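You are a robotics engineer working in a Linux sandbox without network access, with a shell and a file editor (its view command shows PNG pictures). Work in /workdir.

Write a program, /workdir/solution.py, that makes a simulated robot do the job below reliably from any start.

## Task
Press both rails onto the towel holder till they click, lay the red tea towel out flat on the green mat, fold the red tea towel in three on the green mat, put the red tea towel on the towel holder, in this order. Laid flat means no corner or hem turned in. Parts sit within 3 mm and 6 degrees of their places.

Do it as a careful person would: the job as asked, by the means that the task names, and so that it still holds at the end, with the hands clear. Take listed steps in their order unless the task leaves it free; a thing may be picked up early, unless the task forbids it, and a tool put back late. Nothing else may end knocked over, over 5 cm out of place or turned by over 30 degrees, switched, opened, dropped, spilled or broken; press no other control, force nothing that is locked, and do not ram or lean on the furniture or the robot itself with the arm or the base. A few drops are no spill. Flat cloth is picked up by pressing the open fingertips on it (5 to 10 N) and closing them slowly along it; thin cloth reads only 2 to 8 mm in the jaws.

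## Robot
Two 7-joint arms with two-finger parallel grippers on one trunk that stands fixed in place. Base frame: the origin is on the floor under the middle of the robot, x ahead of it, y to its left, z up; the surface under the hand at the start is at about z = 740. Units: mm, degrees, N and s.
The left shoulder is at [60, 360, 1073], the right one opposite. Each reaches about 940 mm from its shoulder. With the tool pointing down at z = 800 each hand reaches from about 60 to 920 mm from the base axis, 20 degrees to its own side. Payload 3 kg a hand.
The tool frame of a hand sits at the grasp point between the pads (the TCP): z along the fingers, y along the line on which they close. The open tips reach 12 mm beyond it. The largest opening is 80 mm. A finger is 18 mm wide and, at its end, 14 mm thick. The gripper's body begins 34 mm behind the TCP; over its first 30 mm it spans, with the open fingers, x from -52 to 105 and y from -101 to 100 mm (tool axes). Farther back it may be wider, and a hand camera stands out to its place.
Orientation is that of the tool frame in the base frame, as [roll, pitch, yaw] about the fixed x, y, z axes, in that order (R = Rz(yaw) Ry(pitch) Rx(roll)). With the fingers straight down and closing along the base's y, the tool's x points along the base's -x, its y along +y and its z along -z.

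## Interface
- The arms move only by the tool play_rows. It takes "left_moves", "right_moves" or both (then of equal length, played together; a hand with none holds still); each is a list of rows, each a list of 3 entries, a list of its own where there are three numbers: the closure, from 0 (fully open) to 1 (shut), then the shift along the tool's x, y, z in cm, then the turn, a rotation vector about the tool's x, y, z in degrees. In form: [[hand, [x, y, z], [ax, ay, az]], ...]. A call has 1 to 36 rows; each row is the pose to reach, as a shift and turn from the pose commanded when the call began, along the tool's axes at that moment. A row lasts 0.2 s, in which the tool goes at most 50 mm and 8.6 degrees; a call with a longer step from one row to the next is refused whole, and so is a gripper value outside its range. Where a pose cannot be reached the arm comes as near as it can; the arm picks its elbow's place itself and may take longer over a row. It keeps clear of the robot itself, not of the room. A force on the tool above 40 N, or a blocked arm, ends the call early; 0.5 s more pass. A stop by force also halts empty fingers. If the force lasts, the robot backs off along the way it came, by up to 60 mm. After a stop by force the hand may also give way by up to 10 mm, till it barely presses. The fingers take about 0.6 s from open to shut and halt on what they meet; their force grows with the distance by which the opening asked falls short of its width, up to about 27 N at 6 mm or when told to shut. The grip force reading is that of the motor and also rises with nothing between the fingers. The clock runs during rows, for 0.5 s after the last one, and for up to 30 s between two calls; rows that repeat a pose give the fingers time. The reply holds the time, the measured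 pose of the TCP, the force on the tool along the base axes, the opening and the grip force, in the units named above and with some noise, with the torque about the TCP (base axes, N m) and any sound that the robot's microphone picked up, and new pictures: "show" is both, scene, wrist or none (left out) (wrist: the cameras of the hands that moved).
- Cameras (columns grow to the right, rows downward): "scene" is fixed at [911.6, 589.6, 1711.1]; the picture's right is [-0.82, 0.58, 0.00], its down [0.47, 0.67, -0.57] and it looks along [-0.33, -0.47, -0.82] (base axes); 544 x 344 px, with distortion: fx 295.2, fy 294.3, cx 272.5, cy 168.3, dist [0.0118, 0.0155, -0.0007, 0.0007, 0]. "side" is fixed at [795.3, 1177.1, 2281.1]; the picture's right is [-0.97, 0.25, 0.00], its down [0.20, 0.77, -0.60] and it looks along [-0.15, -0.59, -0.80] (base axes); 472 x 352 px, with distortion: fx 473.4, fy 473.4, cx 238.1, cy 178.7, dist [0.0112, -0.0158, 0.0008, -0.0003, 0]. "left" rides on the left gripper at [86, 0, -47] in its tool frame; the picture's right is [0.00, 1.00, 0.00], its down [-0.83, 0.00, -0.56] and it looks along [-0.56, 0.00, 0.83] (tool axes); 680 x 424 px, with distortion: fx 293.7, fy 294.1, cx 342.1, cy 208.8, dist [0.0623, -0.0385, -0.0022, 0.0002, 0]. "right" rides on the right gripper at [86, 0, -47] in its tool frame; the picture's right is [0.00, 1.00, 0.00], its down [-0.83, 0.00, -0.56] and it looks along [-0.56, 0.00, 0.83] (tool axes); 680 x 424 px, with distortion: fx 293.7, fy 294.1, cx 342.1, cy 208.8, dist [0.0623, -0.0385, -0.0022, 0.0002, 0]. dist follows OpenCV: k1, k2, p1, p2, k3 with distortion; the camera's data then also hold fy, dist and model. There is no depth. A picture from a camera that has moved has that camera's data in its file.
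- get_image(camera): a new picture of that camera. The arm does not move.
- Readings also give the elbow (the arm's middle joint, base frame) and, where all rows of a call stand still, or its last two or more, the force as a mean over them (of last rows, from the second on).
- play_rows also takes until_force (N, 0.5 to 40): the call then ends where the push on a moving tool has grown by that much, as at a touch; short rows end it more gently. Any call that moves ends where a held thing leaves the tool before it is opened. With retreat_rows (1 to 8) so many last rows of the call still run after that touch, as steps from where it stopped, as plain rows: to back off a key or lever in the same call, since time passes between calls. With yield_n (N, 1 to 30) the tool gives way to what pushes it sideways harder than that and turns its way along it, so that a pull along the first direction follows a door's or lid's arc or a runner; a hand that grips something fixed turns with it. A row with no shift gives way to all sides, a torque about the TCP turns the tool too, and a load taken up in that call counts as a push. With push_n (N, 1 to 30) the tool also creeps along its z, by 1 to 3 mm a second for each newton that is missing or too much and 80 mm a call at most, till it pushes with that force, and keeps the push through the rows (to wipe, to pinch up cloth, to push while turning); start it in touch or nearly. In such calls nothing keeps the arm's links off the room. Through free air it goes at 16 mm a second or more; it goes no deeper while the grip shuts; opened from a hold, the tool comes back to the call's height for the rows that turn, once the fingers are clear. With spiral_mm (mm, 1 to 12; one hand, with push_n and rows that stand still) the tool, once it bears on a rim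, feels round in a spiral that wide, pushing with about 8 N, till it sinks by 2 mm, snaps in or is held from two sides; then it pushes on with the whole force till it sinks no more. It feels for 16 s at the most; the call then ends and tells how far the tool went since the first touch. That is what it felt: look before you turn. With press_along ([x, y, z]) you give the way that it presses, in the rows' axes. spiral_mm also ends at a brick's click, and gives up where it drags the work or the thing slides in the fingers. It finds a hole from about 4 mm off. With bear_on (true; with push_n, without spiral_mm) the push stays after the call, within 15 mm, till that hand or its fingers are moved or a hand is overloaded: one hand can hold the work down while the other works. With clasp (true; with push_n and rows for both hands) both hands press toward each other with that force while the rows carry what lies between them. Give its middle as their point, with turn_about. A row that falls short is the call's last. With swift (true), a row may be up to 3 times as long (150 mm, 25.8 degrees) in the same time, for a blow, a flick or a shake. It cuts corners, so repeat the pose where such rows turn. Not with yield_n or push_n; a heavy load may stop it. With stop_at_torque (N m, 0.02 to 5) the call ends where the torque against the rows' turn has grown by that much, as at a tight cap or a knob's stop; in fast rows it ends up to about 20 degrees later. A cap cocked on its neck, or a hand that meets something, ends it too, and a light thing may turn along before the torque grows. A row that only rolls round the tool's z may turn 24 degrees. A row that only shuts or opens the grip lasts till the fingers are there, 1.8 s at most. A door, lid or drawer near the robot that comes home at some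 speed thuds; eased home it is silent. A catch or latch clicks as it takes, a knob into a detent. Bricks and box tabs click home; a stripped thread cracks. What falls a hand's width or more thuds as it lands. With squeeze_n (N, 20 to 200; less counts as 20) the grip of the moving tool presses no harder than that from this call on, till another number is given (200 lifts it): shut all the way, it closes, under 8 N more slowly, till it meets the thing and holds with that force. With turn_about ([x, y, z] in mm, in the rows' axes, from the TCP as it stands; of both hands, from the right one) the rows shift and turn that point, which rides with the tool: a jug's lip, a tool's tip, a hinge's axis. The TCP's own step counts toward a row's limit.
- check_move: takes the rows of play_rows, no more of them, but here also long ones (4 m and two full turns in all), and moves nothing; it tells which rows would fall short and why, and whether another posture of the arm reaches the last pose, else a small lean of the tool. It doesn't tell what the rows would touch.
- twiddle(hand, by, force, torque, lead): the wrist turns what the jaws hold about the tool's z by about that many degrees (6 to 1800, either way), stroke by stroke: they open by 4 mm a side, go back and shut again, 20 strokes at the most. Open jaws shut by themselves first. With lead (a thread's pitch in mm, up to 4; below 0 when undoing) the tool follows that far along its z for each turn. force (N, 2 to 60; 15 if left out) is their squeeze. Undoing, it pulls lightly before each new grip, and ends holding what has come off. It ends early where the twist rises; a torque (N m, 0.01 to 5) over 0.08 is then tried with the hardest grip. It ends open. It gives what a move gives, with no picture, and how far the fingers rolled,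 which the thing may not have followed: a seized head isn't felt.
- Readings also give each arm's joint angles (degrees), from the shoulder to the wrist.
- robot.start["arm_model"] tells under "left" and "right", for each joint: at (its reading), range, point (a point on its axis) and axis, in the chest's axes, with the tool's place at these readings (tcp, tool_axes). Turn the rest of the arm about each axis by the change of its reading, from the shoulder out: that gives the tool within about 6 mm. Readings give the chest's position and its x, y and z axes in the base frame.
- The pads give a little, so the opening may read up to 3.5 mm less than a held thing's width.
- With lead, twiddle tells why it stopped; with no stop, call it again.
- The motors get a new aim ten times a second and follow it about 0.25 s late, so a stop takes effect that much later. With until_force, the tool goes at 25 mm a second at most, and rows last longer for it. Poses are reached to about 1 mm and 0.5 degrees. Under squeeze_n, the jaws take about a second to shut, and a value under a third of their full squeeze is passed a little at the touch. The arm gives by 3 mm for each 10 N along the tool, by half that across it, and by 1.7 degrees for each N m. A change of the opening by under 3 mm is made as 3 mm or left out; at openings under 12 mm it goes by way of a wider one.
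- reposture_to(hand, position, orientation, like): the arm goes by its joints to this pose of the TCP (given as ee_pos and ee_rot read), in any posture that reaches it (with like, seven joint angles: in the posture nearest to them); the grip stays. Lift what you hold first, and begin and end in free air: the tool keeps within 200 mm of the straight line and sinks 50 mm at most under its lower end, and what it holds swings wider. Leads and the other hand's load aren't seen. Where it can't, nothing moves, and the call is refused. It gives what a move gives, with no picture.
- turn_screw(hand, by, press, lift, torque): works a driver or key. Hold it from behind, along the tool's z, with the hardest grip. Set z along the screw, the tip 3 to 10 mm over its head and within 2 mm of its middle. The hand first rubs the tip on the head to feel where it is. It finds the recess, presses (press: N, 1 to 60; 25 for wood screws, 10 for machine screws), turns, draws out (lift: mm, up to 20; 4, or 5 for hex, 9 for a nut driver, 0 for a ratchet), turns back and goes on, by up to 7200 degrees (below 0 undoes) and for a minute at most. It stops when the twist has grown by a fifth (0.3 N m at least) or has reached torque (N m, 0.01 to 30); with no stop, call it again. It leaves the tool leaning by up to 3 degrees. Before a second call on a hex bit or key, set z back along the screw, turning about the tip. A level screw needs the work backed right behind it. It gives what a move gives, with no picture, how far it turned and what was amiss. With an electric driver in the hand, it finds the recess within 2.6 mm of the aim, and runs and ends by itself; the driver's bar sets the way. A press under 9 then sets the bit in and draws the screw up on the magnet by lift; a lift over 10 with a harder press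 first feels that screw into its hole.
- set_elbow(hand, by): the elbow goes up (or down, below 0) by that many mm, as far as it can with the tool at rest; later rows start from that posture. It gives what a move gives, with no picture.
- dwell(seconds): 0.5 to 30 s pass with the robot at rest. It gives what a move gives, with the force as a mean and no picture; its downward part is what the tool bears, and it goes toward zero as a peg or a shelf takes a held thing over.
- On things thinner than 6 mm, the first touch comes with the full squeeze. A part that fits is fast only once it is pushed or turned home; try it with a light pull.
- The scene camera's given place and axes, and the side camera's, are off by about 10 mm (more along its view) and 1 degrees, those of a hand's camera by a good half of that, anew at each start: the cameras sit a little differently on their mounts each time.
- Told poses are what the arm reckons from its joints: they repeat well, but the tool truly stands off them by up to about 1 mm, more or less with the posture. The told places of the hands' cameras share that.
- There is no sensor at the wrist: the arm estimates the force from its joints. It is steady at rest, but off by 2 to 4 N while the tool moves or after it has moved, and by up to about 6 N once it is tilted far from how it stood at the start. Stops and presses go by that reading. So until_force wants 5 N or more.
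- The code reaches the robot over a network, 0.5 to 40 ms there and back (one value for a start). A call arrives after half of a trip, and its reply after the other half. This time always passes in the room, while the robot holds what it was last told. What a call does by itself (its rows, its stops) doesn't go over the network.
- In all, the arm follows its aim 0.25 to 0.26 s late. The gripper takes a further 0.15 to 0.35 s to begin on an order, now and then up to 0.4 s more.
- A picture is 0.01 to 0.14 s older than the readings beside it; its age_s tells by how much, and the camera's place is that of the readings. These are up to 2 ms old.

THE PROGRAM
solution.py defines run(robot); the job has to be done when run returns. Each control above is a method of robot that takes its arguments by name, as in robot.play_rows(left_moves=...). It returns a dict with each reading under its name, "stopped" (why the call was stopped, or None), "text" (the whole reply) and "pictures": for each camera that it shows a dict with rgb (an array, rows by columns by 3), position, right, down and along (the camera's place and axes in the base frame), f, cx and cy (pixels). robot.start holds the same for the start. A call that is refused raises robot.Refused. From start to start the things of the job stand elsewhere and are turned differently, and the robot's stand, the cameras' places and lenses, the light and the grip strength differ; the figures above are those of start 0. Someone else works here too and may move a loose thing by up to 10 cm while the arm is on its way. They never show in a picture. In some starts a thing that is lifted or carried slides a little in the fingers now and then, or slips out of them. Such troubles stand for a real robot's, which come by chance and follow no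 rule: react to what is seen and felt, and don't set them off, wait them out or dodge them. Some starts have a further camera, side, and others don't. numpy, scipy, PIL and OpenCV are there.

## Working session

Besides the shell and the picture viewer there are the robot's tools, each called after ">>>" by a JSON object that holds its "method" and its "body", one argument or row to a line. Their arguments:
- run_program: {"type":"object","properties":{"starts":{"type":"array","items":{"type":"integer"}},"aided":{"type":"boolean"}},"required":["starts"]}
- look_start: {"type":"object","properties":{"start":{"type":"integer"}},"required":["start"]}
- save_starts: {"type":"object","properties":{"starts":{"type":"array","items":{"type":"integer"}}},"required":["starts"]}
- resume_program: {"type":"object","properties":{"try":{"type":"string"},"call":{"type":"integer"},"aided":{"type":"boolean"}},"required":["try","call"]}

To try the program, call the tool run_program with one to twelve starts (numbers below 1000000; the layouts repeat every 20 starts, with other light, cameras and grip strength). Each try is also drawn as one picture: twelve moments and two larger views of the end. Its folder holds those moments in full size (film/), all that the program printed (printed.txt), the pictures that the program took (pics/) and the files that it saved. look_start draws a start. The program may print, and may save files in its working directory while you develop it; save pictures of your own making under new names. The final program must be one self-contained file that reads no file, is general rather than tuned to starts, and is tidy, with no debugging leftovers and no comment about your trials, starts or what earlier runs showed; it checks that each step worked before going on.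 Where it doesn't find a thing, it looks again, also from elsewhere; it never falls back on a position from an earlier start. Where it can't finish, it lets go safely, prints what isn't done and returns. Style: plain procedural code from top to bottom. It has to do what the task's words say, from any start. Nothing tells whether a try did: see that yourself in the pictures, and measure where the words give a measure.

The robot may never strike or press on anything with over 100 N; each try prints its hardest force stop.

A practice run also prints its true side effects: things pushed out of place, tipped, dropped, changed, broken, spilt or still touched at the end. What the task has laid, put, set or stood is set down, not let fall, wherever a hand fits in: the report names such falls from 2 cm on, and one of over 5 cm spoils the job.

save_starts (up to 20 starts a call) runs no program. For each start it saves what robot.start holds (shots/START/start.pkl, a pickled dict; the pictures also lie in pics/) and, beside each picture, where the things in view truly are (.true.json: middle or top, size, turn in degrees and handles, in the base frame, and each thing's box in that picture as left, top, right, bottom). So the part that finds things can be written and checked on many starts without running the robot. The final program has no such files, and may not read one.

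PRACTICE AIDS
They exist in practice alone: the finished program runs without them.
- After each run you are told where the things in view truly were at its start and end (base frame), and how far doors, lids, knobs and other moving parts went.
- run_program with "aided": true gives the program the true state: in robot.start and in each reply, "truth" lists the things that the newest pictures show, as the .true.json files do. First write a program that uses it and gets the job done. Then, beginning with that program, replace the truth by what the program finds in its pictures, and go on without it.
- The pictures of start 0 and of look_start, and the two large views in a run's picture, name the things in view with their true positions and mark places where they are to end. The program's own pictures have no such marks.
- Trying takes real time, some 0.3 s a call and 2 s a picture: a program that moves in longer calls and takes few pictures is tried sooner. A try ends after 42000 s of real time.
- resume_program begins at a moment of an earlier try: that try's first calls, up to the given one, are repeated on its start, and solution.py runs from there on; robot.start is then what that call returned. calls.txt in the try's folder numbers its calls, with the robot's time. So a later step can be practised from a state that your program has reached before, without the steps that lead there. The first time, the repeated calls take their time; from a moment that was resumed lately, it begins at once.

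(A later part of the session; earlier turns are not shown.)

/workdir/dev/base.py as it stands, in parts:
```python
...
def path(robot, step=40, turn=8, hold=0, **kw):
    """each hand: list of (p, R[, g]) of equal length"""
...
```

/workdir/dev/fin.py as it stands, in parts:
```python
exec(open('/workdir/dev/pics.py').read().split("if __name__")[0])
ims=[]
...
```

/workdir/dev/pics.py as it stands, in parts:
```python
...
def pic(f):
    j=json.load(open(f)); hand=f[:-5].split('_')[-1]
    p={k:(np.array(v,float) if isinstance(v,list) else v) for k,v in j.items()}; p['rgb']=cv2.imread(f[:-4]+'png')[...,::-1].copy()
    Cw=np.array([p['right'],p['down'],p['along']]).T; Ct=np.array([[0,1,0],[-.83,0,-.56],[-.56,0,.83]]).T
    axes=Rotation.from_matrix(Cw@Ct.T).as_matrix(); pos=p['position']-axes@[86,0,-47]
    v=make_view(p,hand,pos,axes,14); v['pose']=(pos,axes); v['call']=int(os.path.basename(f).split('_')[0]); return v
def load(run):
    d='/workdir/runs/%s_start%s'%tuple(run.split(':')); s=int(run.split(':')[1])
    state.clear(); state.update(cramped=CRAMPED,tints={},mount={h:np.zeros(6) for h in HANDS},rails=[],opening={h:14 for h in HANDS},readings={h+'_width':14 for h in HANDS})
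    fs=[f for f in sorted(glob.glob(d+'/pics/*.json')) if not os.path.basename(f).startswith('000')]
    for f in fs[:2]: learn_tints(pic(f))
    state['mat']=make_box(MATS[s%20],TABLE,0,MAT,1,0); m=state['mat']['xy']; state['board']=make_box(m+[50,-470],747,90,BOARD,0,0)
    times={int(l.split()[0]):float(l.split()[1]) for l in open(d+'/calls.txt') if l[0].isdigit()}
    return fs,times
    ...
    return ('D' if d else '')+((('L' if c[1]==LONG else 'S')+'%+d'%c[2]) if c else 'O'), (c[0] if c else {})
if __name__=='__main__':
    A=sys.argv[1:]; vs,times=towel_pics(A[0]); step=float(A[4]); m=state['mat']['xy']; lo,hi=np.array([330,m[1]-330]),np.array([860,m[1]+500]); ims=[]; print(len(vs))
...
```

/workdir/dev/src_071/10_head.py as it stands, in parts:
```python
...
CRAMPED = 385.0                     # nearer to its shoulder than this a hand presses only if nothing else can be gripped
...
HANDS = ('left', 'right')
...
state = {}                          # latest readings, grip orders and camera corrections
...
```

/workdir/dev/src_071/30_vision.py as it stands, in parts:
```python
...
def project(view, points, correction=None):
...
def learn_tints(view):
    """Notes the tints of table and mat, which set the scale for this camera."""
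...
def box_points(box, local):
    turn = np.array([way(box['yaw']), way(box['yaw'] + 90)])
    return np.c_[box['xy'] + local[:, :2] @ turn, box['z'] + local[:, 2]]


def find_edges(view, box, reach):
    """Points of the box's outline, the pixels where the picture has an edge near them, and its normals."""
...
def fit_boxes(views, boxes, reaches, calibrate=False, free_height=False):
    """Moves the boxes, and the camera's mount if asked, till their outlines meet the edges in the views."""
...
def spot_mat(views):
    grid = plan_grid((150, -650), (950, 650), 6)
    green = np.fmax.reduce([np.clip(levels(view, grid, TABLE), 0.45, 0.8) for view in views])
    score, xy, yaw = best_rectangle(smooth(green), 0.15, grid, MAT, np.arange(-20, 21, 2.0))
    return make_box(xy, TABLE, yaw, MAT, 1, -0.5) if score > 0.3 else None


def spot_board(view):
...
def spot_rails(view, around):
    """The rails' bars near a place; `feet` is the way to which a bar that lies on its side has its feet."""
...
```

```bash
cd /workdir; sed -n 1,195p src/40_rails.py
```

```text
# ---------------------------------------------------------------- finding the workplace

def survey(robot):
    """Finds mat and holder, and learns from their edges how each hand's camera sits."""
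    for x, spread_y in ((520, 280), (430, 200), (620, 330)):
        go(robot, left=viewpoint('left', (x, spread_y), 0, 480), right=viewpoint('right', (x, -spread_y), 0, 480))
        views = {hand: [photo(robot, hand)] for hand in HANDS}
        if all([learn_tints(views[hand][0]) for hand in HANDS]):
            mat, board = spot_mat([views[hand][0] for hand in HANDS]), spot_board(views['right'][0])
            if mat and board:
                break
    else:
        return False
    beside = mat['xy'] + [0, 190]
    for turn, height, left_yaw in ((0, 400, -85), (90, 330, 35)):
        go(robot, left=viewpoint('left', beside, left_yaw, 320),
           right=viewpoint('right', board['xy'], nearest_turn(board['yaw'] + turn, FROM_INSIDE), height))
        for hand in HANDS:
            views[hand].append(photo(robot, hand))
    latest = spot_board(views['right'][-1])
    unmoved = latest and np.linalg.norm(latest['xy'] - board['xy']) < 22
    fit_boxes(views['right'], [mat, latest] if unmoved else [mat], (16, 8, 4), calibrate=True)
    fit_boxes(views['left'], [dict(mat)], (16, 8, 4), calibrate=True)
    state['mat'], state['board'], state['rails'] = mat, latest or board, []
    return True


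def board_under(rails):
    """Where the board is if both rails stand in their places on it, since they hide its sides then."""
    if len(rails) != 2:
        return None
    yaw = (rails[0]['yaw'] + nearest_turn(rails[1]['yaw'], rails[0]['yaw'])) / 2
    apart = rails[0]['xy'] - rails[1]['xy']
    if abs(apart @ way(yaw)) > 8 or abs(np.linalg.norm(apart) - 2 * SEAT) > 9 or abs(yaw - rails[0]['yaw']) > 2:
        return None
    return dict(state['board'], xy=(rails[0]['xy'] + rails[1]['xy']) / 2, yaw=yaw)


def look_at_holder(robot):
    """Measures the board and the rails on or beside it anew; False if the board can't be seen from anywhere."""
    settled = 0
    for turn, height in ((90, 355), (90, 385), (0, 450), (90, 500), (90, 370)):
        known = state['board']
        view = look(robot, 'right', known['xy'], nearest_turn(known['yaw'] + turn, FROM_INSIDE), height)
        rails = spot_rails(view, known['xy'])
        board = board_under(rails)
        if not board:
            board = spot_board(view)
            if not board:
                continue
            fit_boxes([view], [board], (8, 4))
        board['yaw'] = nearest_turn(board['yaw'], known['yaw'])
        state['board'] = board
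        if np.linalg.norm(board['xy'] - known['xy']) < 20:
            state['rails'], settled = rails, settled + 1
            if len(rails) == 2 or settled == 3:
                break
    return settled > 0


# ---------------------------------------------------------------- the rails

def on_board(xy):
    """A place along and across the holder's axis."""
    board = state['board']
    return (xy - board['xy']) @ np.array([way(board['yaw']), way(board['yaw'] + 90)]).T


def surface(xy):
    return BOARD_TOP if np.all(np.abs(on_board(xy)) < np.array(BOARD[:2]) / 2) else TABLE


def stands(rail):
    """Whether the bar is as high as it is on its feet."""
    return rail['z'] > surface(rail['xy']) + FOOT - 1


def seat_of(rail):
    """1 or -1 for a rail that stands at one of its two places, else 0."""
    along, across = on_board(rail['xy'])
    skew = nearest_turn(rail['yaw'] - state['board']['yaw'], 0)
    there = abs(along) < 12 and abs(abs(across) - SEAT) < 10 and abs(skew) < 6 and stands(rail)
    return int(np.sign(across)) if there else 0


def room_at_wall(xy, yaw):
    """The gap between the wall and the body of a gripper that stands there."""
    body = [xy[1] - x * way(yaw)[1] + y * way(yaw + 90)[1] for x, y in ((-52, 0), (105, 0), (0, -104), (0, 104))]
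    return min(body) - state['mat']['xy'][1] + WALL


def take_bar(robot, hand, rail, offset, yaw, z):
    """Grips a rail's bar from above, `offset` from its middle toward `yaw`, unless it has been moved."""
    xy, axes = rail['xy'] + offset * way(yaw), down(yaw)
    if room_at_wall(xy, yaw) < 0 or not go(robot, **{hand: (at(xy, 885), axes, 44)}):
        return False
    again = dict(rail)
    fit_boxes([photo(robot, hand)], [again], (14, 6))
    shift = again['xy'] - rail['xy']
    if again['support'] < 0.2 or abs(shift @ way(yaw + 90)) > 6 or abs(shift @ way(yaw)) > 22:
        return False
    travel(robot, **{hand: [(at(xy, z + 28), axes)]})
    travel(robot, step=8, until_force=10, **{hand: [(at(xy, z), axes)]})
    if pose(hand)[0][2] < z + 4:
        play(robot, {hand: [(at(xy, z), axes, 0)]})
        if 14 < gap(hand) < 22:
            return True
    let_go(robot, [hand], 44)
    return False


def set_down(robot, hand, lowest):
    """Lowers what the hand holds till it bears, and tells the height reached."""
    position, axes = pose(hand)
    travel(robot, step=4, until_force=6, **{hand: [(at(position, lowest), axes)]})
    return pose(hand)[0][2]


def press_home(robot, clicks, forces):
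    """Pushes the held rail straight down till there have been more than that many clicks."""
    for force in forces:
        if state['clicks'] == clicks and gap('right') > 10:
            play(robot, {'right': [pose('right') + (0,)] * 7}, push_n=force)


def take_standing(robot, rail):
    yaw = nearest_turn(rail['yaw'], easy_yaw('right', rail['xy']))
    return take_bar(robot, 'right', rail, 0, yaw, SEATED - BOARD_TOP + surface(rail['xy']))


def mount_rail(robot, rail, side):
    """Sets a standing rail over one row of pegs, feels for them, and presses it home; True if it clicked."""
    board = state['board']
    if not take_standing(robot, rail):
        return False
    clicks = state['clicks']
    start, axes = pose('right')
    seat = board['xy'] + side * SEAT * way(board['yaw'] + 90)
    seat_yaw = nearest_turn(board['yaw'], yaw_of(axes))
    height = SEATED + (36 if side * on_board(rail['xy'])[1] > 0 else 72)
    route = [(at(start, height), axes)]
    for along, across, turn in FEELING:
        xy, axes = seat + along * way(seat_yaw) + across * way(seat_yaw + 90), down(seat_yaw + turn)
        if travel(robot, step=25, rest=1, right=route + [(at(xy, height), axes)]) and gap('right') > 10:
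            height = set_down(robot, 'right', SEATED - 18)
            sunk = height < SEATED + 6
            press_home(robot, clicks, (22, 30, 30) if sunk else (22,))
            if sunk or state['clicks'] > clicks:
                break
        if gap('right') < 10:
            break
        height = pose('right')[0][2] + 9
        route = [(at(pose('right')[0], height), axes)]
    else:
        beside = seat - side * 50 * way(board['yaw'] + 90)
        travel(robot, step=20, right=[(at(seat, height + 20), axes), (at(beside, height + 20), axes)])
        set_down(robot, 'right', SEATED - 18)
    let_go(robot, ['right'], 44)
    return state['clicks'] > clicks


def stand_up(robot, rail):
    """Passes a rail that lies on its side to the left hand, which takes it from behind and stands it on the mat."""
    feet = heading(rail['feet'])
    yaw = nearest_turn(feet + 90, easy_yaw('right', rail['xy']))
    offset = -95 * np.sign(way(yaw) @ way(feet + 90))
    if not take_bar(robot, 'right', rail, offset, yaw, max(rail['z'], surface(rail['xy']) + 14)):
        return
    middle = np.array([min(state['mat']['xy'][0], 520) + 40, state['mat']['xy'][1] + 40, 860])
    tip = Rotation.from_euler('y', 30, degrees=True).as_matrix()
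    giving = middle + [0, -95, 0], tip @ down(nearest_turn(yaw - feet, 0, 360))
    taking = Rotation.from_euler('y', -60, degrees=True).as_matrix() @ down(-90)
    grip = middle + [0, 95, 0]
    position, axes = pose('right')
    travel(robot, step=30, right=[(at(position, 845), axes), giving])
    if gap('right') > 10:
        travel(robot, left=[(grip - 110 * taking[:, 2] + [0, 90, 30], taking, 60), (grip - 60 * taking[:, 2], taking)])
        travel(robot, step=10, until_force=10, left=[(grip + 2 * taking[:, 2], taking)])
        play(robot, {'left': [pose('left') + (0,)]})
    if gap('right') > 10 and not 14 < gap('left') < 22:
        play(robot, {'left': [pose('left') + (60,)]})
        travel(robot, left=[(grip - 80 * taking[:, 2], taking), parked('left')])
        travel(robot, step=30, right=[(at(position, 845), axes), (position + [0, 0, 10], axes)])
        set_down(robot, 'right', position[2] - 3)
        let_go(robot, ['right'], 44)
        return
    play(robot, {'right': [pose('right') + (60,)]})
    travel(robot, right=[(giving[0] - 70 * giving[1][:, 2], giving[1]), parked('right')])
    if gap('left') > 10:
        standing = TABLE + FOOT + BAR[2] / 2
        travel(robot, step=30, left=[(at(grip, 850), down(-90)), (at(grip, standing + 12), down(-90))])
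        set_down(robot, 'left', standing - 10)
        let_go(robot, ['left'], 50)
```

```bash
cd /workdir; cat > /tmp/m.py <<'E'
import cv2,numpy as np,glob,sys,os
run,s=sys.argv[1].split(':'); a,n,cols=map(int,sys.argv[2:5]); k=float(sys.argv[5]) if len(sys.argv)>5 else .45
d=f'/workdir/runs/{run}_start{s}'
fs=[f for f in sorted(glob.glob(d+'/pics/*.png'),key=lambda f:int(os.path.basename(f).split('_')[0])) if not os.path.basename(f).startswith('000')]
calls=[l.split()[:2] for l in open(d+'/calls.txt') if 'get_image' in l]
ims=[]
for f,c in list(zip(fs,calls))[a:a+n]:
    im=cv2.resize(cv2.imread(f),None,fx=k,fy=k,interpolation=cv2.INTER_AREA); cv2.putText(im,'%s c%s %ss'%(os.path.basename(f)[:-4],*c),(3,14),0,.5,(0,0,0),2); ims.append(im)
while len(ims)%cols: ims.append(ims[0]*0)
print(len(fs)); cv2.imwrite(sys.argv[6] if len(sys.argv)>6 else '/tmp/a.png',np.vstack([np.hstack(ims[i:i+cols]) for i in range(0,len(ims),cols)]))
E
python3 /tmp/m.py 071:176 0 36 6 .45 /tmp/a.png; python3 /tmp/m.py 071:173 0 36 6 .45 /tmp/b.png
```

```text
68
52
```

View /tmp/a.png

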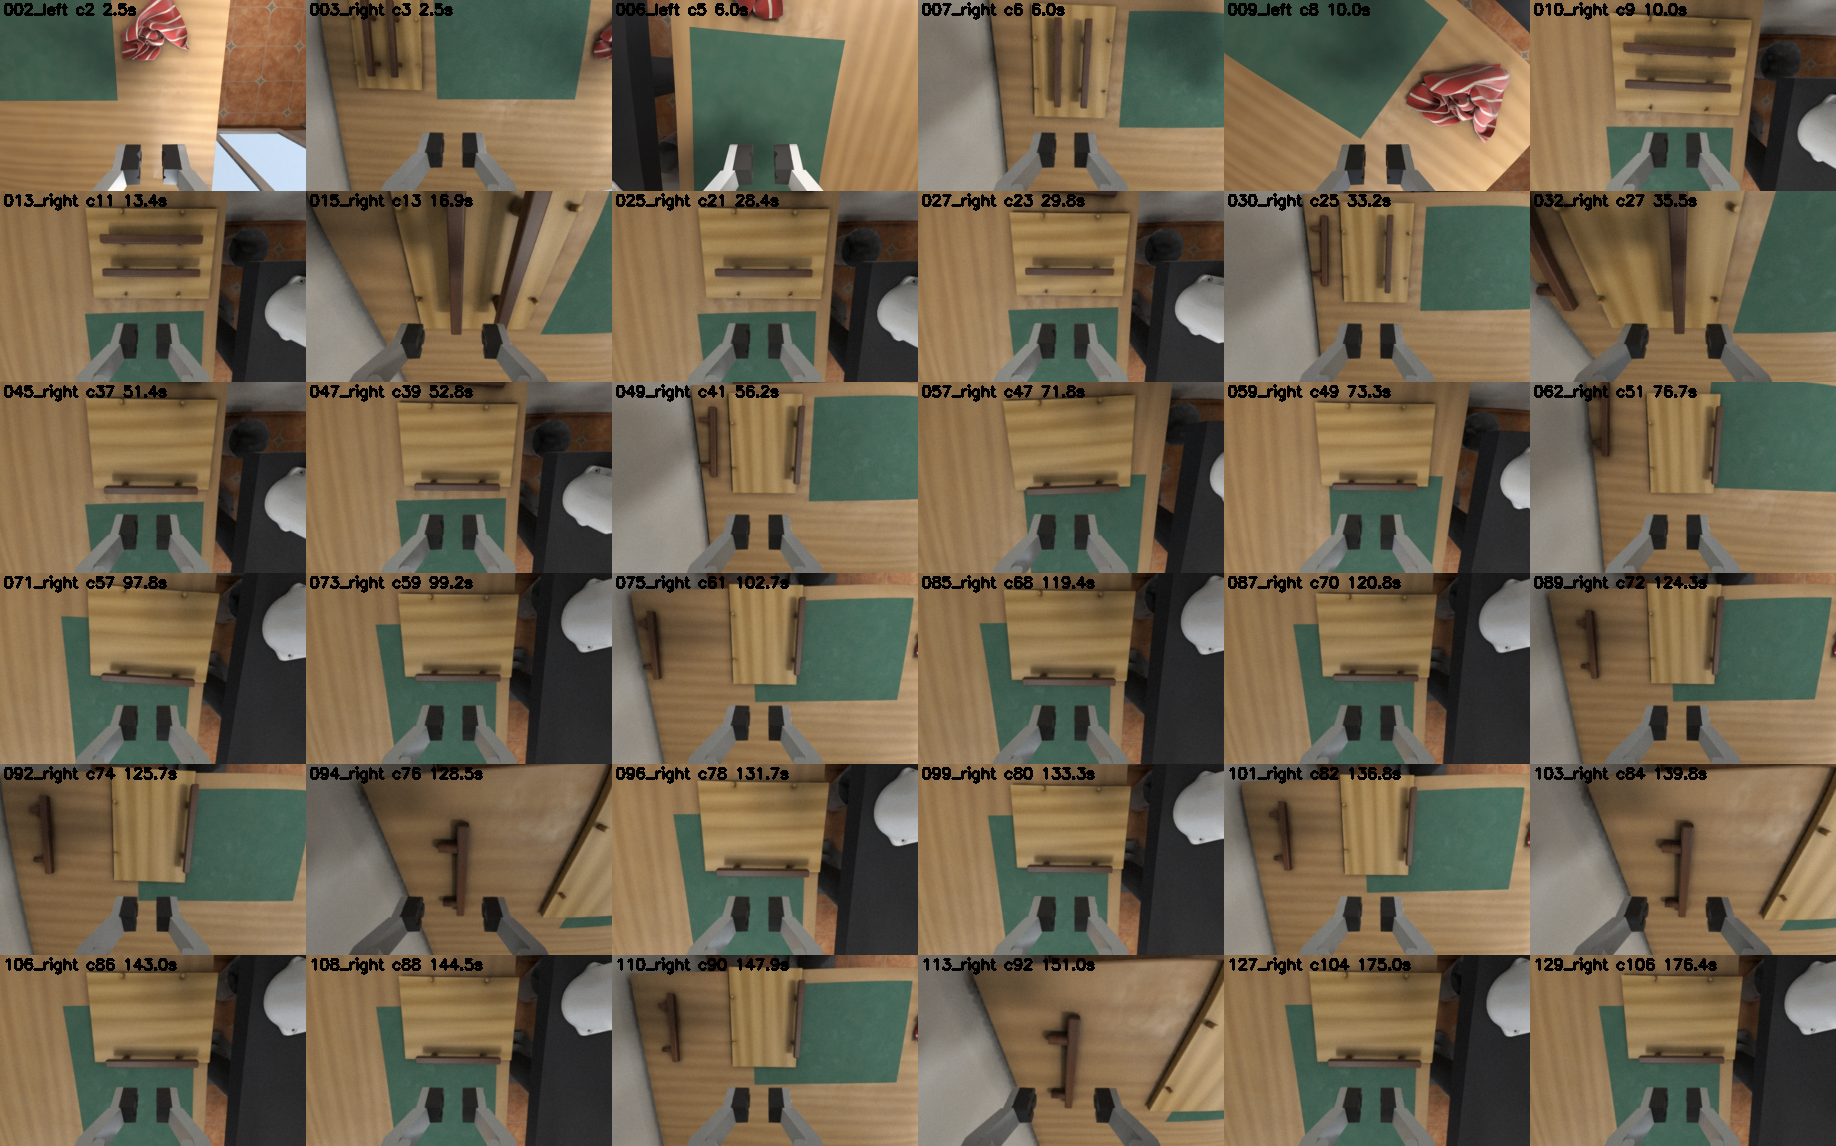

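```bash
cd /workdir; python3 /tmp/m.py 071:176 34 18 6 .45 /tmp/a.png; cat src/30_vision.py | sed -n 93,240p
```

```text
68
def make_box(xy, z, yaw, size, edge, swell):
    """`edge` is 1 where the tint falls on leaving the thing, -1 where it rises, 0 where it may do either.

    `swell` is by how many pixels blur makes the thing look larger than it is.
    """
    return {'xy': np.array(xy, float), 'z': z, 'yaw': yaw, 'size': np.array(size), 'edge': edge, 'swell': swell}


def box_points(box, local):
    turn = np.array([way(box['yaw']), way(box['yaw'] + 90)])
    return np.c_[box['xy'] + local[:, :2] @ turn, box['z'] + local[:, 2]]


def find_edges(view, box, reach):
    """Points of the box's outline, the pixels where the picture has an edge near them, and its normals."""
    corners = np.array([[a, b, c] for a in (-.5, .5) for b in (-.5, .5) for c in (-.5, .5)]) * box['size']
    place, _ = camera(view)
    rays = box_points(box, corners) - place
    ring = corners[cv2.convexHull((1000 * rays[:, :2] / rays[:, 2:]).astype(np.float32), returnPoints=False)[:, 0]]
    local, onward = [], []
    for a, b in zip(ring, np.roll(ring, -1, 0)):
        length = np.linalg.norm(b - a)
        if length > 10 and abs(b[2] - a[2]) < 1:
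            for s in np.linspace(5, length - 5, max(int(length / 7), 5)):
                local.append(a + (b - a) * s / length)
                onward.append((b - a) / length)
    local, onward = np.array(local), np.array(onward)
    pixels = project(view, box_points(box, local))
    along = project(view, box_points(box, local + onward)) - pixels
    along /= np.maximum(np.linalg.norm(along, axis=1, keepdims=True), 1e-9)
    normals = along[:, ::-1] * [1, -1]
    inward = project(view, box_points(box, 0.98 * local)) - pixels
    normals *= -np.sign(np.sum(normals * inward, 1, keepdims=True))
    steps = np.arange(-reach - 2, reach + 2.1, 0.5)
    profile = np.mean([sample(view['tint'], (pixels + k * along)[:, None] + steps[None, :, None] * normals[:, None])
                       for k in (-2, -1, 0, 1, 2)], 0)
    fall = profile[:, :-6] - profile[:, 6:]
    fall = np.nan_to_num(fall * box['edge'] if box['edge'] else np.abs(fall))
    best = np.clip(fall.argmax(1), 1, fall.shape[1] - 2)
    rows = np.arange(len(best))
    before, peak, after = (fall[rows, best + k] for k in (-1, 0, 1))
    offset = steps[3:-3][best] + 0.25 * (before - after) / np.minimum(before - 2 * peak + after, -1e-6)
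    wood, green = state['tints'][view['hand']]
    good = np.isfinite(profile).all(1) & (peak >= np.maximum(before, after))
    good &= peak > (0.22 if box['edge'] else 0.07) * (green - wood)
    if box['edge'] >= 0:
        good &= np.nan_to_num(profile).min(1) > wood - 0.3 * (green - wood)
    return local[good], (pixels + offset[:, None] * normals)[good], normals[good]


def fit_boxes(views, boxes, reaches, calibrate=False, free_height=False):
    """Moves the boxes, and the camera's mount if asked, till their outlines meet the edges in the views."""
    hand = views[0]['hand']
    for reach in reaches:
        seen = [(view, k) + find_edges(view, box, reach) for view in views for k, box in enumerate(boxes)]
        mount = state['mount'][hand]

        def moved(x, k):
            box, change = boxes[k], x[6 + 5 * k:]
            return dict(box, xy=box['xy'] + change[:2], yaw=box['yaw'] + change[2],
                        z=box['z'] + change[3] * free_height, swell=box['swell'] + change[4] * free_height)

        def misses(x, view, k, local, pixels, normals):
            box = moved(x, k)
            shown = project(view, box_points(box, local), mount + x[:6] * calibrate)
            return np.sum((shown - pixels) * normals, 1) + box['swell']

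        def residuals(x):
            priors = [(mount + x[:6]) * calibrate / [5, 5, 5, 0.6, 0.6, 0.6], x * 0.01]
            return np.concatenate([misses(x, *s) for s in seen] + priors)

        x = least_squares(residuals, np.zeros(6 + 5 * len(boxes)), loss='cauchy', f_scale=max(reach / 6, 0.7),
                          max_nfev=25).x
        support = [sum(int(np.sum(np.abs(misses(x, *s)) < 1.5)) for s in seen if s[1] == k) for k in range(len(boxes))]
        fitted = [moved(x, k) for k in range(len(boxes))]
        for box, new, count in zip(boxes, fitted, support):
            box.update(new, support=count * 7 / (2 * len(views) * (box['size'][0] + box['size'][1])))
        state['mount'][hand] = mount + x[:6] * calibrate


def best_rectangle(image, contrast, grid, size, yaws):
    """Share of its rim that shows, place and yaw of the rectangle at whose rim the image falls off most evenly."""
    step = grid[1, 0, 0] - grid[0, 0, 0]
    slope = np.nan_to_num(2 * np.array(np.gradient(image)))
    slope = (slope / np.maximum(np.hypot(*slope), contrast)).astype(np.float32)
    half = int(np.hypot(size[0], size[1]) / 2 / step) + 2
    cells = plan_grid((-half, -half), (half + 1, half + 1), 1) * step
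    best = (-np.inf, None, None)
    for yaw in yaws:
        along, across = cells @ way(yaw), cells @ way(yaw + 90)
        past_end, past_side = np.abs(along) - size[0] / 2, np.abs(across) - size[1] / 2
        rim = np.abs(np.maximum(past_end, past_side)) < step
        outward = np.where((past_end > past_side)[..., None], np.sign(along)[..., None] * way(yaw),
                           np.sign(across)[..., None] * way(yaw + 90))
        score = -sum(cv2.filter2D(slope[k], -1, outward[..., k] * rim / rim.sum(), borderType=cv2.BORDER_CONSTANT)
                     for k in (0, 1))
        cell = np.unravel_index(score.argmax(), score.shape)
        if score[cell] > best[0]:
            best = (score[cell], grid[cell], yaw)
    return best


def spot_mat(views):
    grid = plan_grid((150, -650), (950, 650), 6)
    green = np.fmax.reduce([np.clip(levels(view, grid, TABLE), 0.45, 0.8) for view in views])
    score, xy, yaw = best_rectangle(smooth(green), 0.15, grid, MAT, np.arange(-20, 21, 2.0))
    return make_box(xy, TABLE, yaw, MAT, 1, -0.5) if score > 0.3 else None


def spot_board(view):
    grid = plan_grid((150, -900), (1000, 350), 4)
    level = levels(view, grid, BOARD_TOP)
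    rails, green = (cv2.dilate(mask.astype(np.uint8), disc(3)) > 0 for mask in (level < -0.3, level > 0.65))
    level[green], level[rails] = 0, np.nan
    score, xy, yaw = best_rectangle(np.maximum(smooth(level), 0), 0.08, grid, BOARD, np.arange(0, 180, 3.0))
    return make_box(xy, BOARD_TOP - BOARD[2] / 2, yaw, BOARD, 0, 0.6) if score > 0.33 else None


def spot_rails(view, around):
    """The rails' bars near a place; `feet` is the way to which a bar that lies on its side has its feet."""
    grid = plan_grid(around - 330, around + 330, 1.5)
    level = levels(view, grid, BAR_HEIGHT)
    cloth = cv2.dilate(cv2.morphologyEx((level < RED).astype(np.uint8), cv2.MORPH_CLOSE, disc(11)), disc(5))
    dark = cv2.morphologyEx(((level < -0.28) & (cloth == 0)).astype(np.uint8), cv2.MORPH_OPEN, disc(5))
    rails = []
    for blob in blobs(dark, 800):
        points = grid[cv2.morphologyEx(blob.astype(np.uint8), cv2.MORPH_OPEN, disc(7)) > 0]
        if not 600 < len(points) < 4200:
            continue
        axis = np.linalg.eigh(np.cov(points.T))[1][:, 1]
        side = np.array([-axis[1], axis[0]])
        along, across = points @ axis, points @ side
        xy = axis * (along.min() + along.max()) / 2 + side * np.median(across)
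        past_ends = xy + np.outer([-1, 1], axis) * (np.ptp(along) / 2 + 7)
        if not 160 < np.ptp(along) < 250 or np.ptp(across) > 70 or np.isnan(levels(view, past_ends[None], BAR_HEIGHT)).any():
            continue
        place, _ = camera(view)
        scale = (BAR[0] + 2.5) / np.ptp(along)
        rough = make_box(place[:2] + (xy - place[:2]) * scale, place[2] + (BAR_HEIGHT - place[2]) * scale,
                         heading(axis), BAR, -1, -0.7)
        rough['feet'] = side * np.sign(across.mean() - np.median(across))
        fine = dict(rough)
        fit_boxes([view], [fine], (6, 3), free_height=True)
        agreed = fine['support'] > 0.7 and np.linalg.norm(fine['xy'] - rough['xy']) < 5 and abs(fine['z'] - rough['z']) < 13
        rail = dict(fine, z=(fine['z'] + rough['z']) / 2) if agreed else rough
        if TABLE - 5 < rail['z'] < BAR_HEIGHT + 25:
            rails.append(rail)
    return rails
```

View /tmp/a.png

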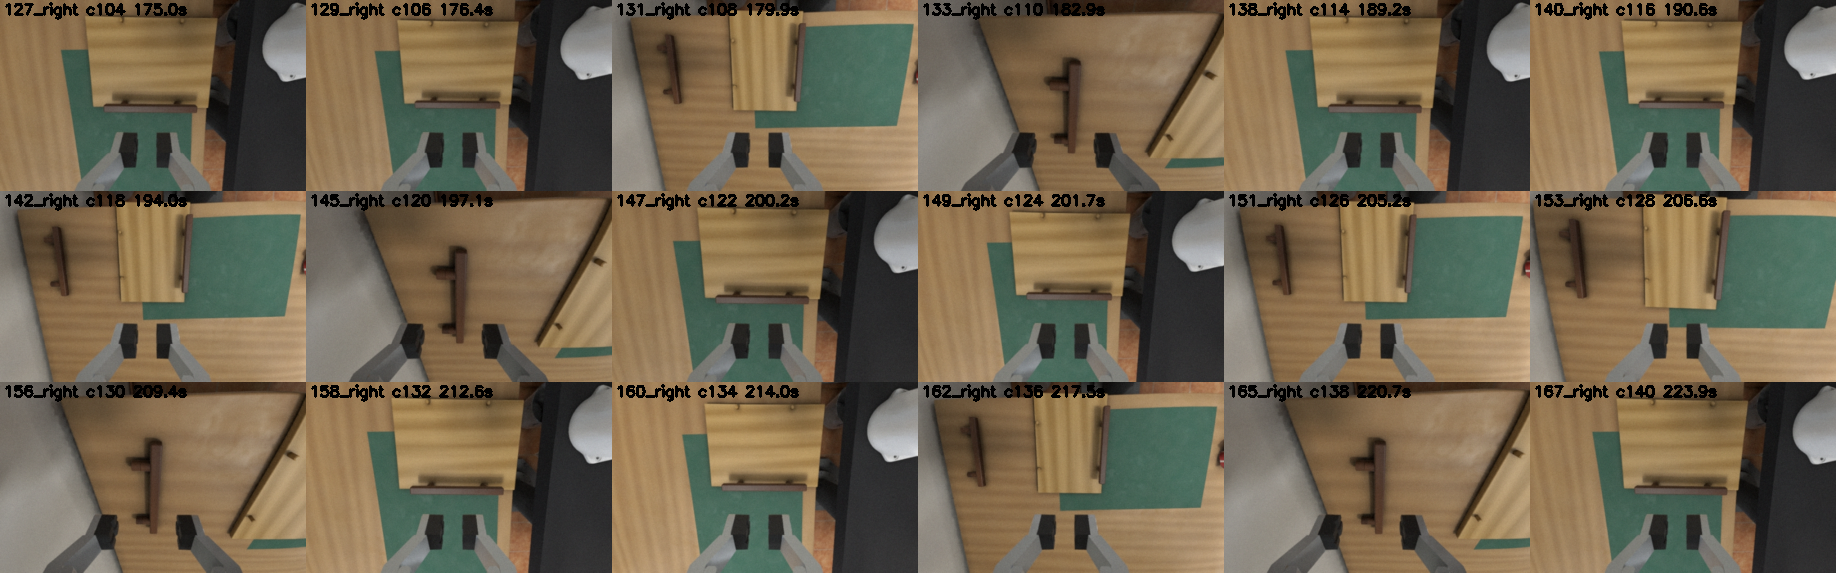

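View /tmp/b.png

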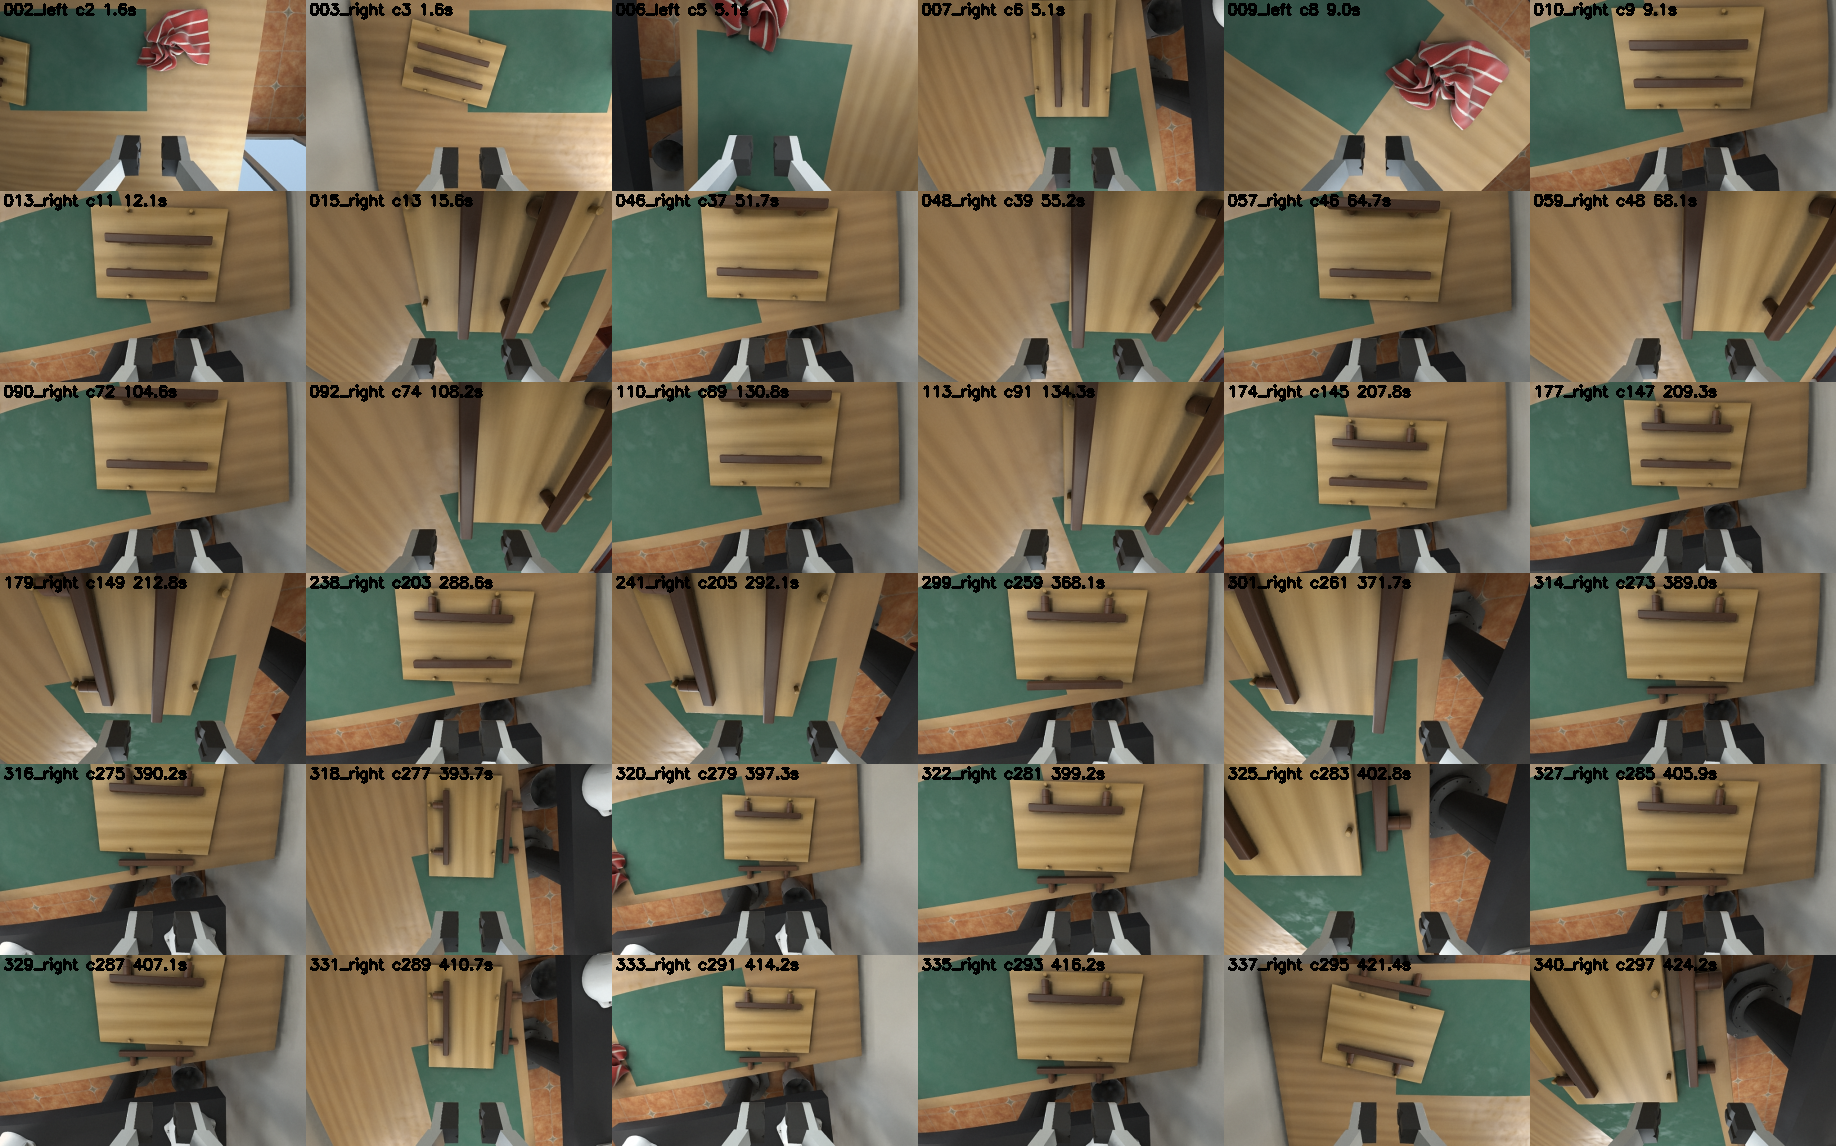

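```bash
cd /workdir; cat > /tmp/sv.py <<'E'
exec(open('/workdir/dev/pics.py').read().split("if __name__")[0])
def replay(run, verbose=True):
    d='/workdir/runs/%s_start%s'%tuple(run.split(':')); fs=[f for f in sorted(glob.glob(d+'/pics/*.json'),key=lambda f:int(os.path.basename(f).split('_')[0])) if not os.path.basename(f).startswith('000')]
    state.clear(); state.update(cramped=CRAMPED,tints={},mount={h:np.zeros(6) for h in HANDS},rails=[],opening={h:14 for h in HANDS},readings={h+'_width':14 for h in HANDS})
    V=[pic(f) for f in fs[:7]]; views={'left':V[0:6:2],'right':V[1:6:2]}
    for h in HANDS: learn_tints(views[h][0])
    mat,board=spot_mat([views[h][0] for h in HANDS]),spot_board(views['right'][0])
    latest=spot_board(views['right'][-1]); unmoved=latest and np.linalg.norm(latest['xy']-board['xy'])<22
    fit_boxes(views['right'],[mat,latest] if unmoved else [mat],(16,8,4),calibrate=True)
    state['mat'],state['board']=mat,latest or board
    v=V[6]; rails=spot_rails(v,state['board']['xy']); b=spot_board(v); fit_boxes([v],[b],(8,4))
    f=lambda b:'(%.1f %.1f z%.1f yaw %.1f sup %.2f)'%(*b['xy'],b['z'],b['yaw'],b.get('support',-1))
    if verbose: print(run,'unmoved',unmoved,'mount',state['mount']['right'],'mat',f(mat),'survey board',f(latest),'then',f(b),[f(r) for r in rails])
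    state['board']=b; return fs,f,views,mat,latest,b
if __name__=='__main__':
  for run in sys.argv[1:]: replay(run)
E
python3 /tmp/sv.py 071:173 057:153 071:176; python3 - <<'E'
import json,glob
for n in (13,16):
  for f in glob.glob('/workdir/shots/%d/pics/*right.true.json'%n)+glob.glob('/workdir/shots/%d/pics/*scene.true.json'%n):
    for t in json.load(open(f))['things']:
        if 'towel' not in t['name'] or 'holder' in t['name']: print(n,t['name'],t.get('top') or t.get('centre'),t['yaw'])
    break
E
sed -n 1,72p src/30_vision.py
```

```text
071:173 unmoved True mount [-5.6 -2.6  8.2  0.7 -0.1  2. ] mat (509.3 -6.2 z740.0 yaw 1.9 sup 0.45) survey board (523.2 -317.4 z747.0 yaw 77.2 sup 0.90) then (523.2 -317.9 z747.0 yaw 77.3 sup 0.97) ['(559.2 -324.6 z792.5 yaw 77.2 sup 1.06)', '(488.5 -309.3 z793.1 yaw 77.3 sup 1.04)']
057:153 unmoved True mount [ -3.3  -3.1 -16.    0.3   0.3  -0.7] mat (521.9 -5.3 z740.0 yaw -0.4 sup 0.51) survey board (523.4 -316.9 z747.0 yaw 74.8 sup 0.88) then (523.4 -317.2 z747.0 yaw 74.9 sup 0.92) ['(559.1 -325.8 z793.0 yaw 74.9 sup 1.06)', '(489.0 -307.7 z792.6 yaw 74.9 sup 1.06)']
071:176 unmoved True mount [ 3.1  3.7 -2.1  0.2 -0.5  0.6] mat (468.9 -103.5 z740.0 yaw 0.3 sup 0.52) survey board (446.4 -514.7 z747.0 yaw 178.4 sup 0.73) then (446.5 -514.9 z747.0 yaw -1.6 sup 0.90) ['(446.2 -550.6 z790.3 yaw 178.5 sup 1.01)', '(448.0 -477.1 z790.1 yaw 178.5 sup 1.00)']
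13 towel holder [524.0, -316.0, 754.0] -15.0
13 side rail [559.0, -325.0, 778.0] -15.0
13 side rail [489.0, -307.0, 778.0] -15.0
13 green mat [520.0, -5.0, 740.0] -90.0
13 towel holder [524.0, -316.0, 754.0] -15.0
16 towel holder [446.0, -514.0, 754.0] 88.0
16 side rail [447.0, -478.0, 778.0] 88.0
16 side rail [444.0, -550.0, 778.0] 88.0
16 green mat [470.0, -105.0, 740.0] -90.0
16 towel holder [446.0, -514.0, 754.0] 88.0
# ---------------------------------------------------------------- pictures

def camera(view, correction=None):
    """Place and axes of a hand camera, with the error of its mount taken out."""
    error = state['mount'][view['hand']] if correction is None else correction
    axes = np.array([view['right'], view['down'], view['along']], float)
    return view['position'] + error[:3] @ axes, Rotation.from_rotvec(error[3:], degrees=True).as_matrix() @ axes


def project(view, points, correction=None):
    place, axes = camera(view, correction)
    q = (np.reshape(points, (-1, 3)) - place) @ axes.T
    depth = np.maximum(q[:, 2], 0.5 * np.hypot(q[:, 0], q[:, 1]) + 1e-6)
    x, y = q[:, 0] / depth, q[:, 1] / depth
    k1, k2, p1, p2, k3 = view['dist']
    r2 = np.minimum(x * x + y * y, 2.2)
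    stretch = 1 + k1 * r2 + k2 * r2 ** 2 + k3 * r2 ** 3
    u = view['f'] * (x * stretch + 2 * p1 * x * y + p2 * (r2 + 2 * x * x)) + view['cx']
    v = view['fy'] * (y * stretch + p1 * (r2 + 2 * y * y) + 2 * p2 * x * y) + view['cy']
    return np.c_[u, v]


def sample(image, pixels):
    pixels = np.asarray(pixels, np.float32)
    return cv2.remap(image, pixels[..., 0], pixels[..., 1], cv2.INTER_LINEAR,
                     borderMode=cv2.BORDER_CONSTANT, borderValue=(np.nan,) * 3)


def make_view(picture, hand, position, axes, width):
    """Adds `tint`, a green-against-magenta index that shade leaves alone, blank where the fingers show."""
    view = dict(picture, hand=hand)
    view.setdefault('fy', view['f'])
    view.setdefault('dist', np.zeros(5))
    logs = np.log(cv2.GaussianBlur(np.asarray(view['rgb'], np.float32), (0, 0), 0.7) + 4)
    hidden = np.zeros(logs.shape[:2], np.uint8)
    for side in (1, -1):
        finger = np.array([[x, side * (width / 2 + y), z] for x in (-10, 10) for y, z in
                           ((-1, 12), (15, 12), (-1, -36), (30, -36))])
        hull = cv2.convexHull(project(view, position + finger @ axes.T).astype(np.int32))
        cv2.fillConvexPoly(hidden, hull, 1)
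    logs[cv2.dilate(hidden, np.ones((25, 25))) > 0] = np.nan
    view['logs'] = logs
    view['tint'] = 2 * logs[..., 1] - logs[..., 0] - logs[..., 2]
    return view


def plan_grid(low, high, step):
    xs, ys = np.arange(low[0], high[0], step), np.arange(low[1], high[1], step)
    return np.stack(np.meshgrid(xs, ys, indexing='ij'), -1)


def plan(view, layer, grid, z):
    """A layer of the picture as seen from straight above, true for what lies at height z."""
    points = np.concatenate([grid, np.full(grid.shape[:2] + (1,), z)], -1)
    return sample(view[layer], project(view, points).reshape(grid.shape))


def smooth(image):
    return cv2.GaussianBlur(image, (3, 3), 0)


def disc(size):
    return cv2.getStructuringElement(cv2.MORPH_ELLIPSE, (size, size))


def blobs(mask, least):
    """Masks of the connected patches of at least that many cells, the largest first."""
    count, labels, stats, _ = cv2.connectedComponentsWithStats(mask.astype(np.uint8))
    order = sorted(range(1, count), key=lambda k: -stats[k, 4])
    return [labels == k for k in order if stats[k, 4] >= least]
```

```bash
cd /workdir; cat > /tmp/sv2.py <<'E'
exec(open('/tmp/sv.py').read().split("if __name__=='__main__':\n  for")[0])
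fs,f,views,mat,latest,b=replay(sys.argv[1])
print('first mat',f(spot_mat([views[h][0] for h in HANDS])))
ims=[]
for v in views['right']:
    im=np.ascontiguousarray(np.asarray(v['rgb'])[...,::-1]).copy()
    for box,col in ((mat,(0,0,255)),(latest,(255,0,0))):
        l,p,n=find_edges(v,box,4)
        for q in p: cv2.circle(im,tuple(np.round(q).astype(int)),2,col,-1)
        c=np.array([[a,b_,.5] for a,b_ in ((-.5,-.5),(.5,-.5),(.5,.5),(-.5,.5),(-.5,-.5))])*box['size']
        pts=np.concatenate([np.linspace(c[i],c[i+1],20) for i in range(4)])
        cv2.polylines(im,[project(v,box_points(box,pts)).round().astype(np.int32)],False,(0,255,255),1)
    ims.append(im)
cv2.imwrite('/tmp/a.png',np.vstack([np.hstack(ims[:2]),np.hstack([ims[2],ims[2]*0])]))
E
python3 /tmp/sv2.py 071:173
```

```text
071:173 unmoved True mount [-5.6 -2.6  8.2  0.7 -0.1  2. ] mat (509.3 -6.2 z740.0 yaw 1.9 sup 0.45) survey board (523.2 -317.4 z747.0 yaw 77.2 sup 0.90) then (523.2 -317.9 z747.0 yaw 77.3 sup 0.97) ['(559.2 -324.6 z792.5 yaw 77.2 sup 1.06)', '(488.5 -309.3 z793.1 yaw 77.3 sup 1.04)']
first mat (510.0 -2.0 z740.0 yaw 0.0 sup -1.00)
```

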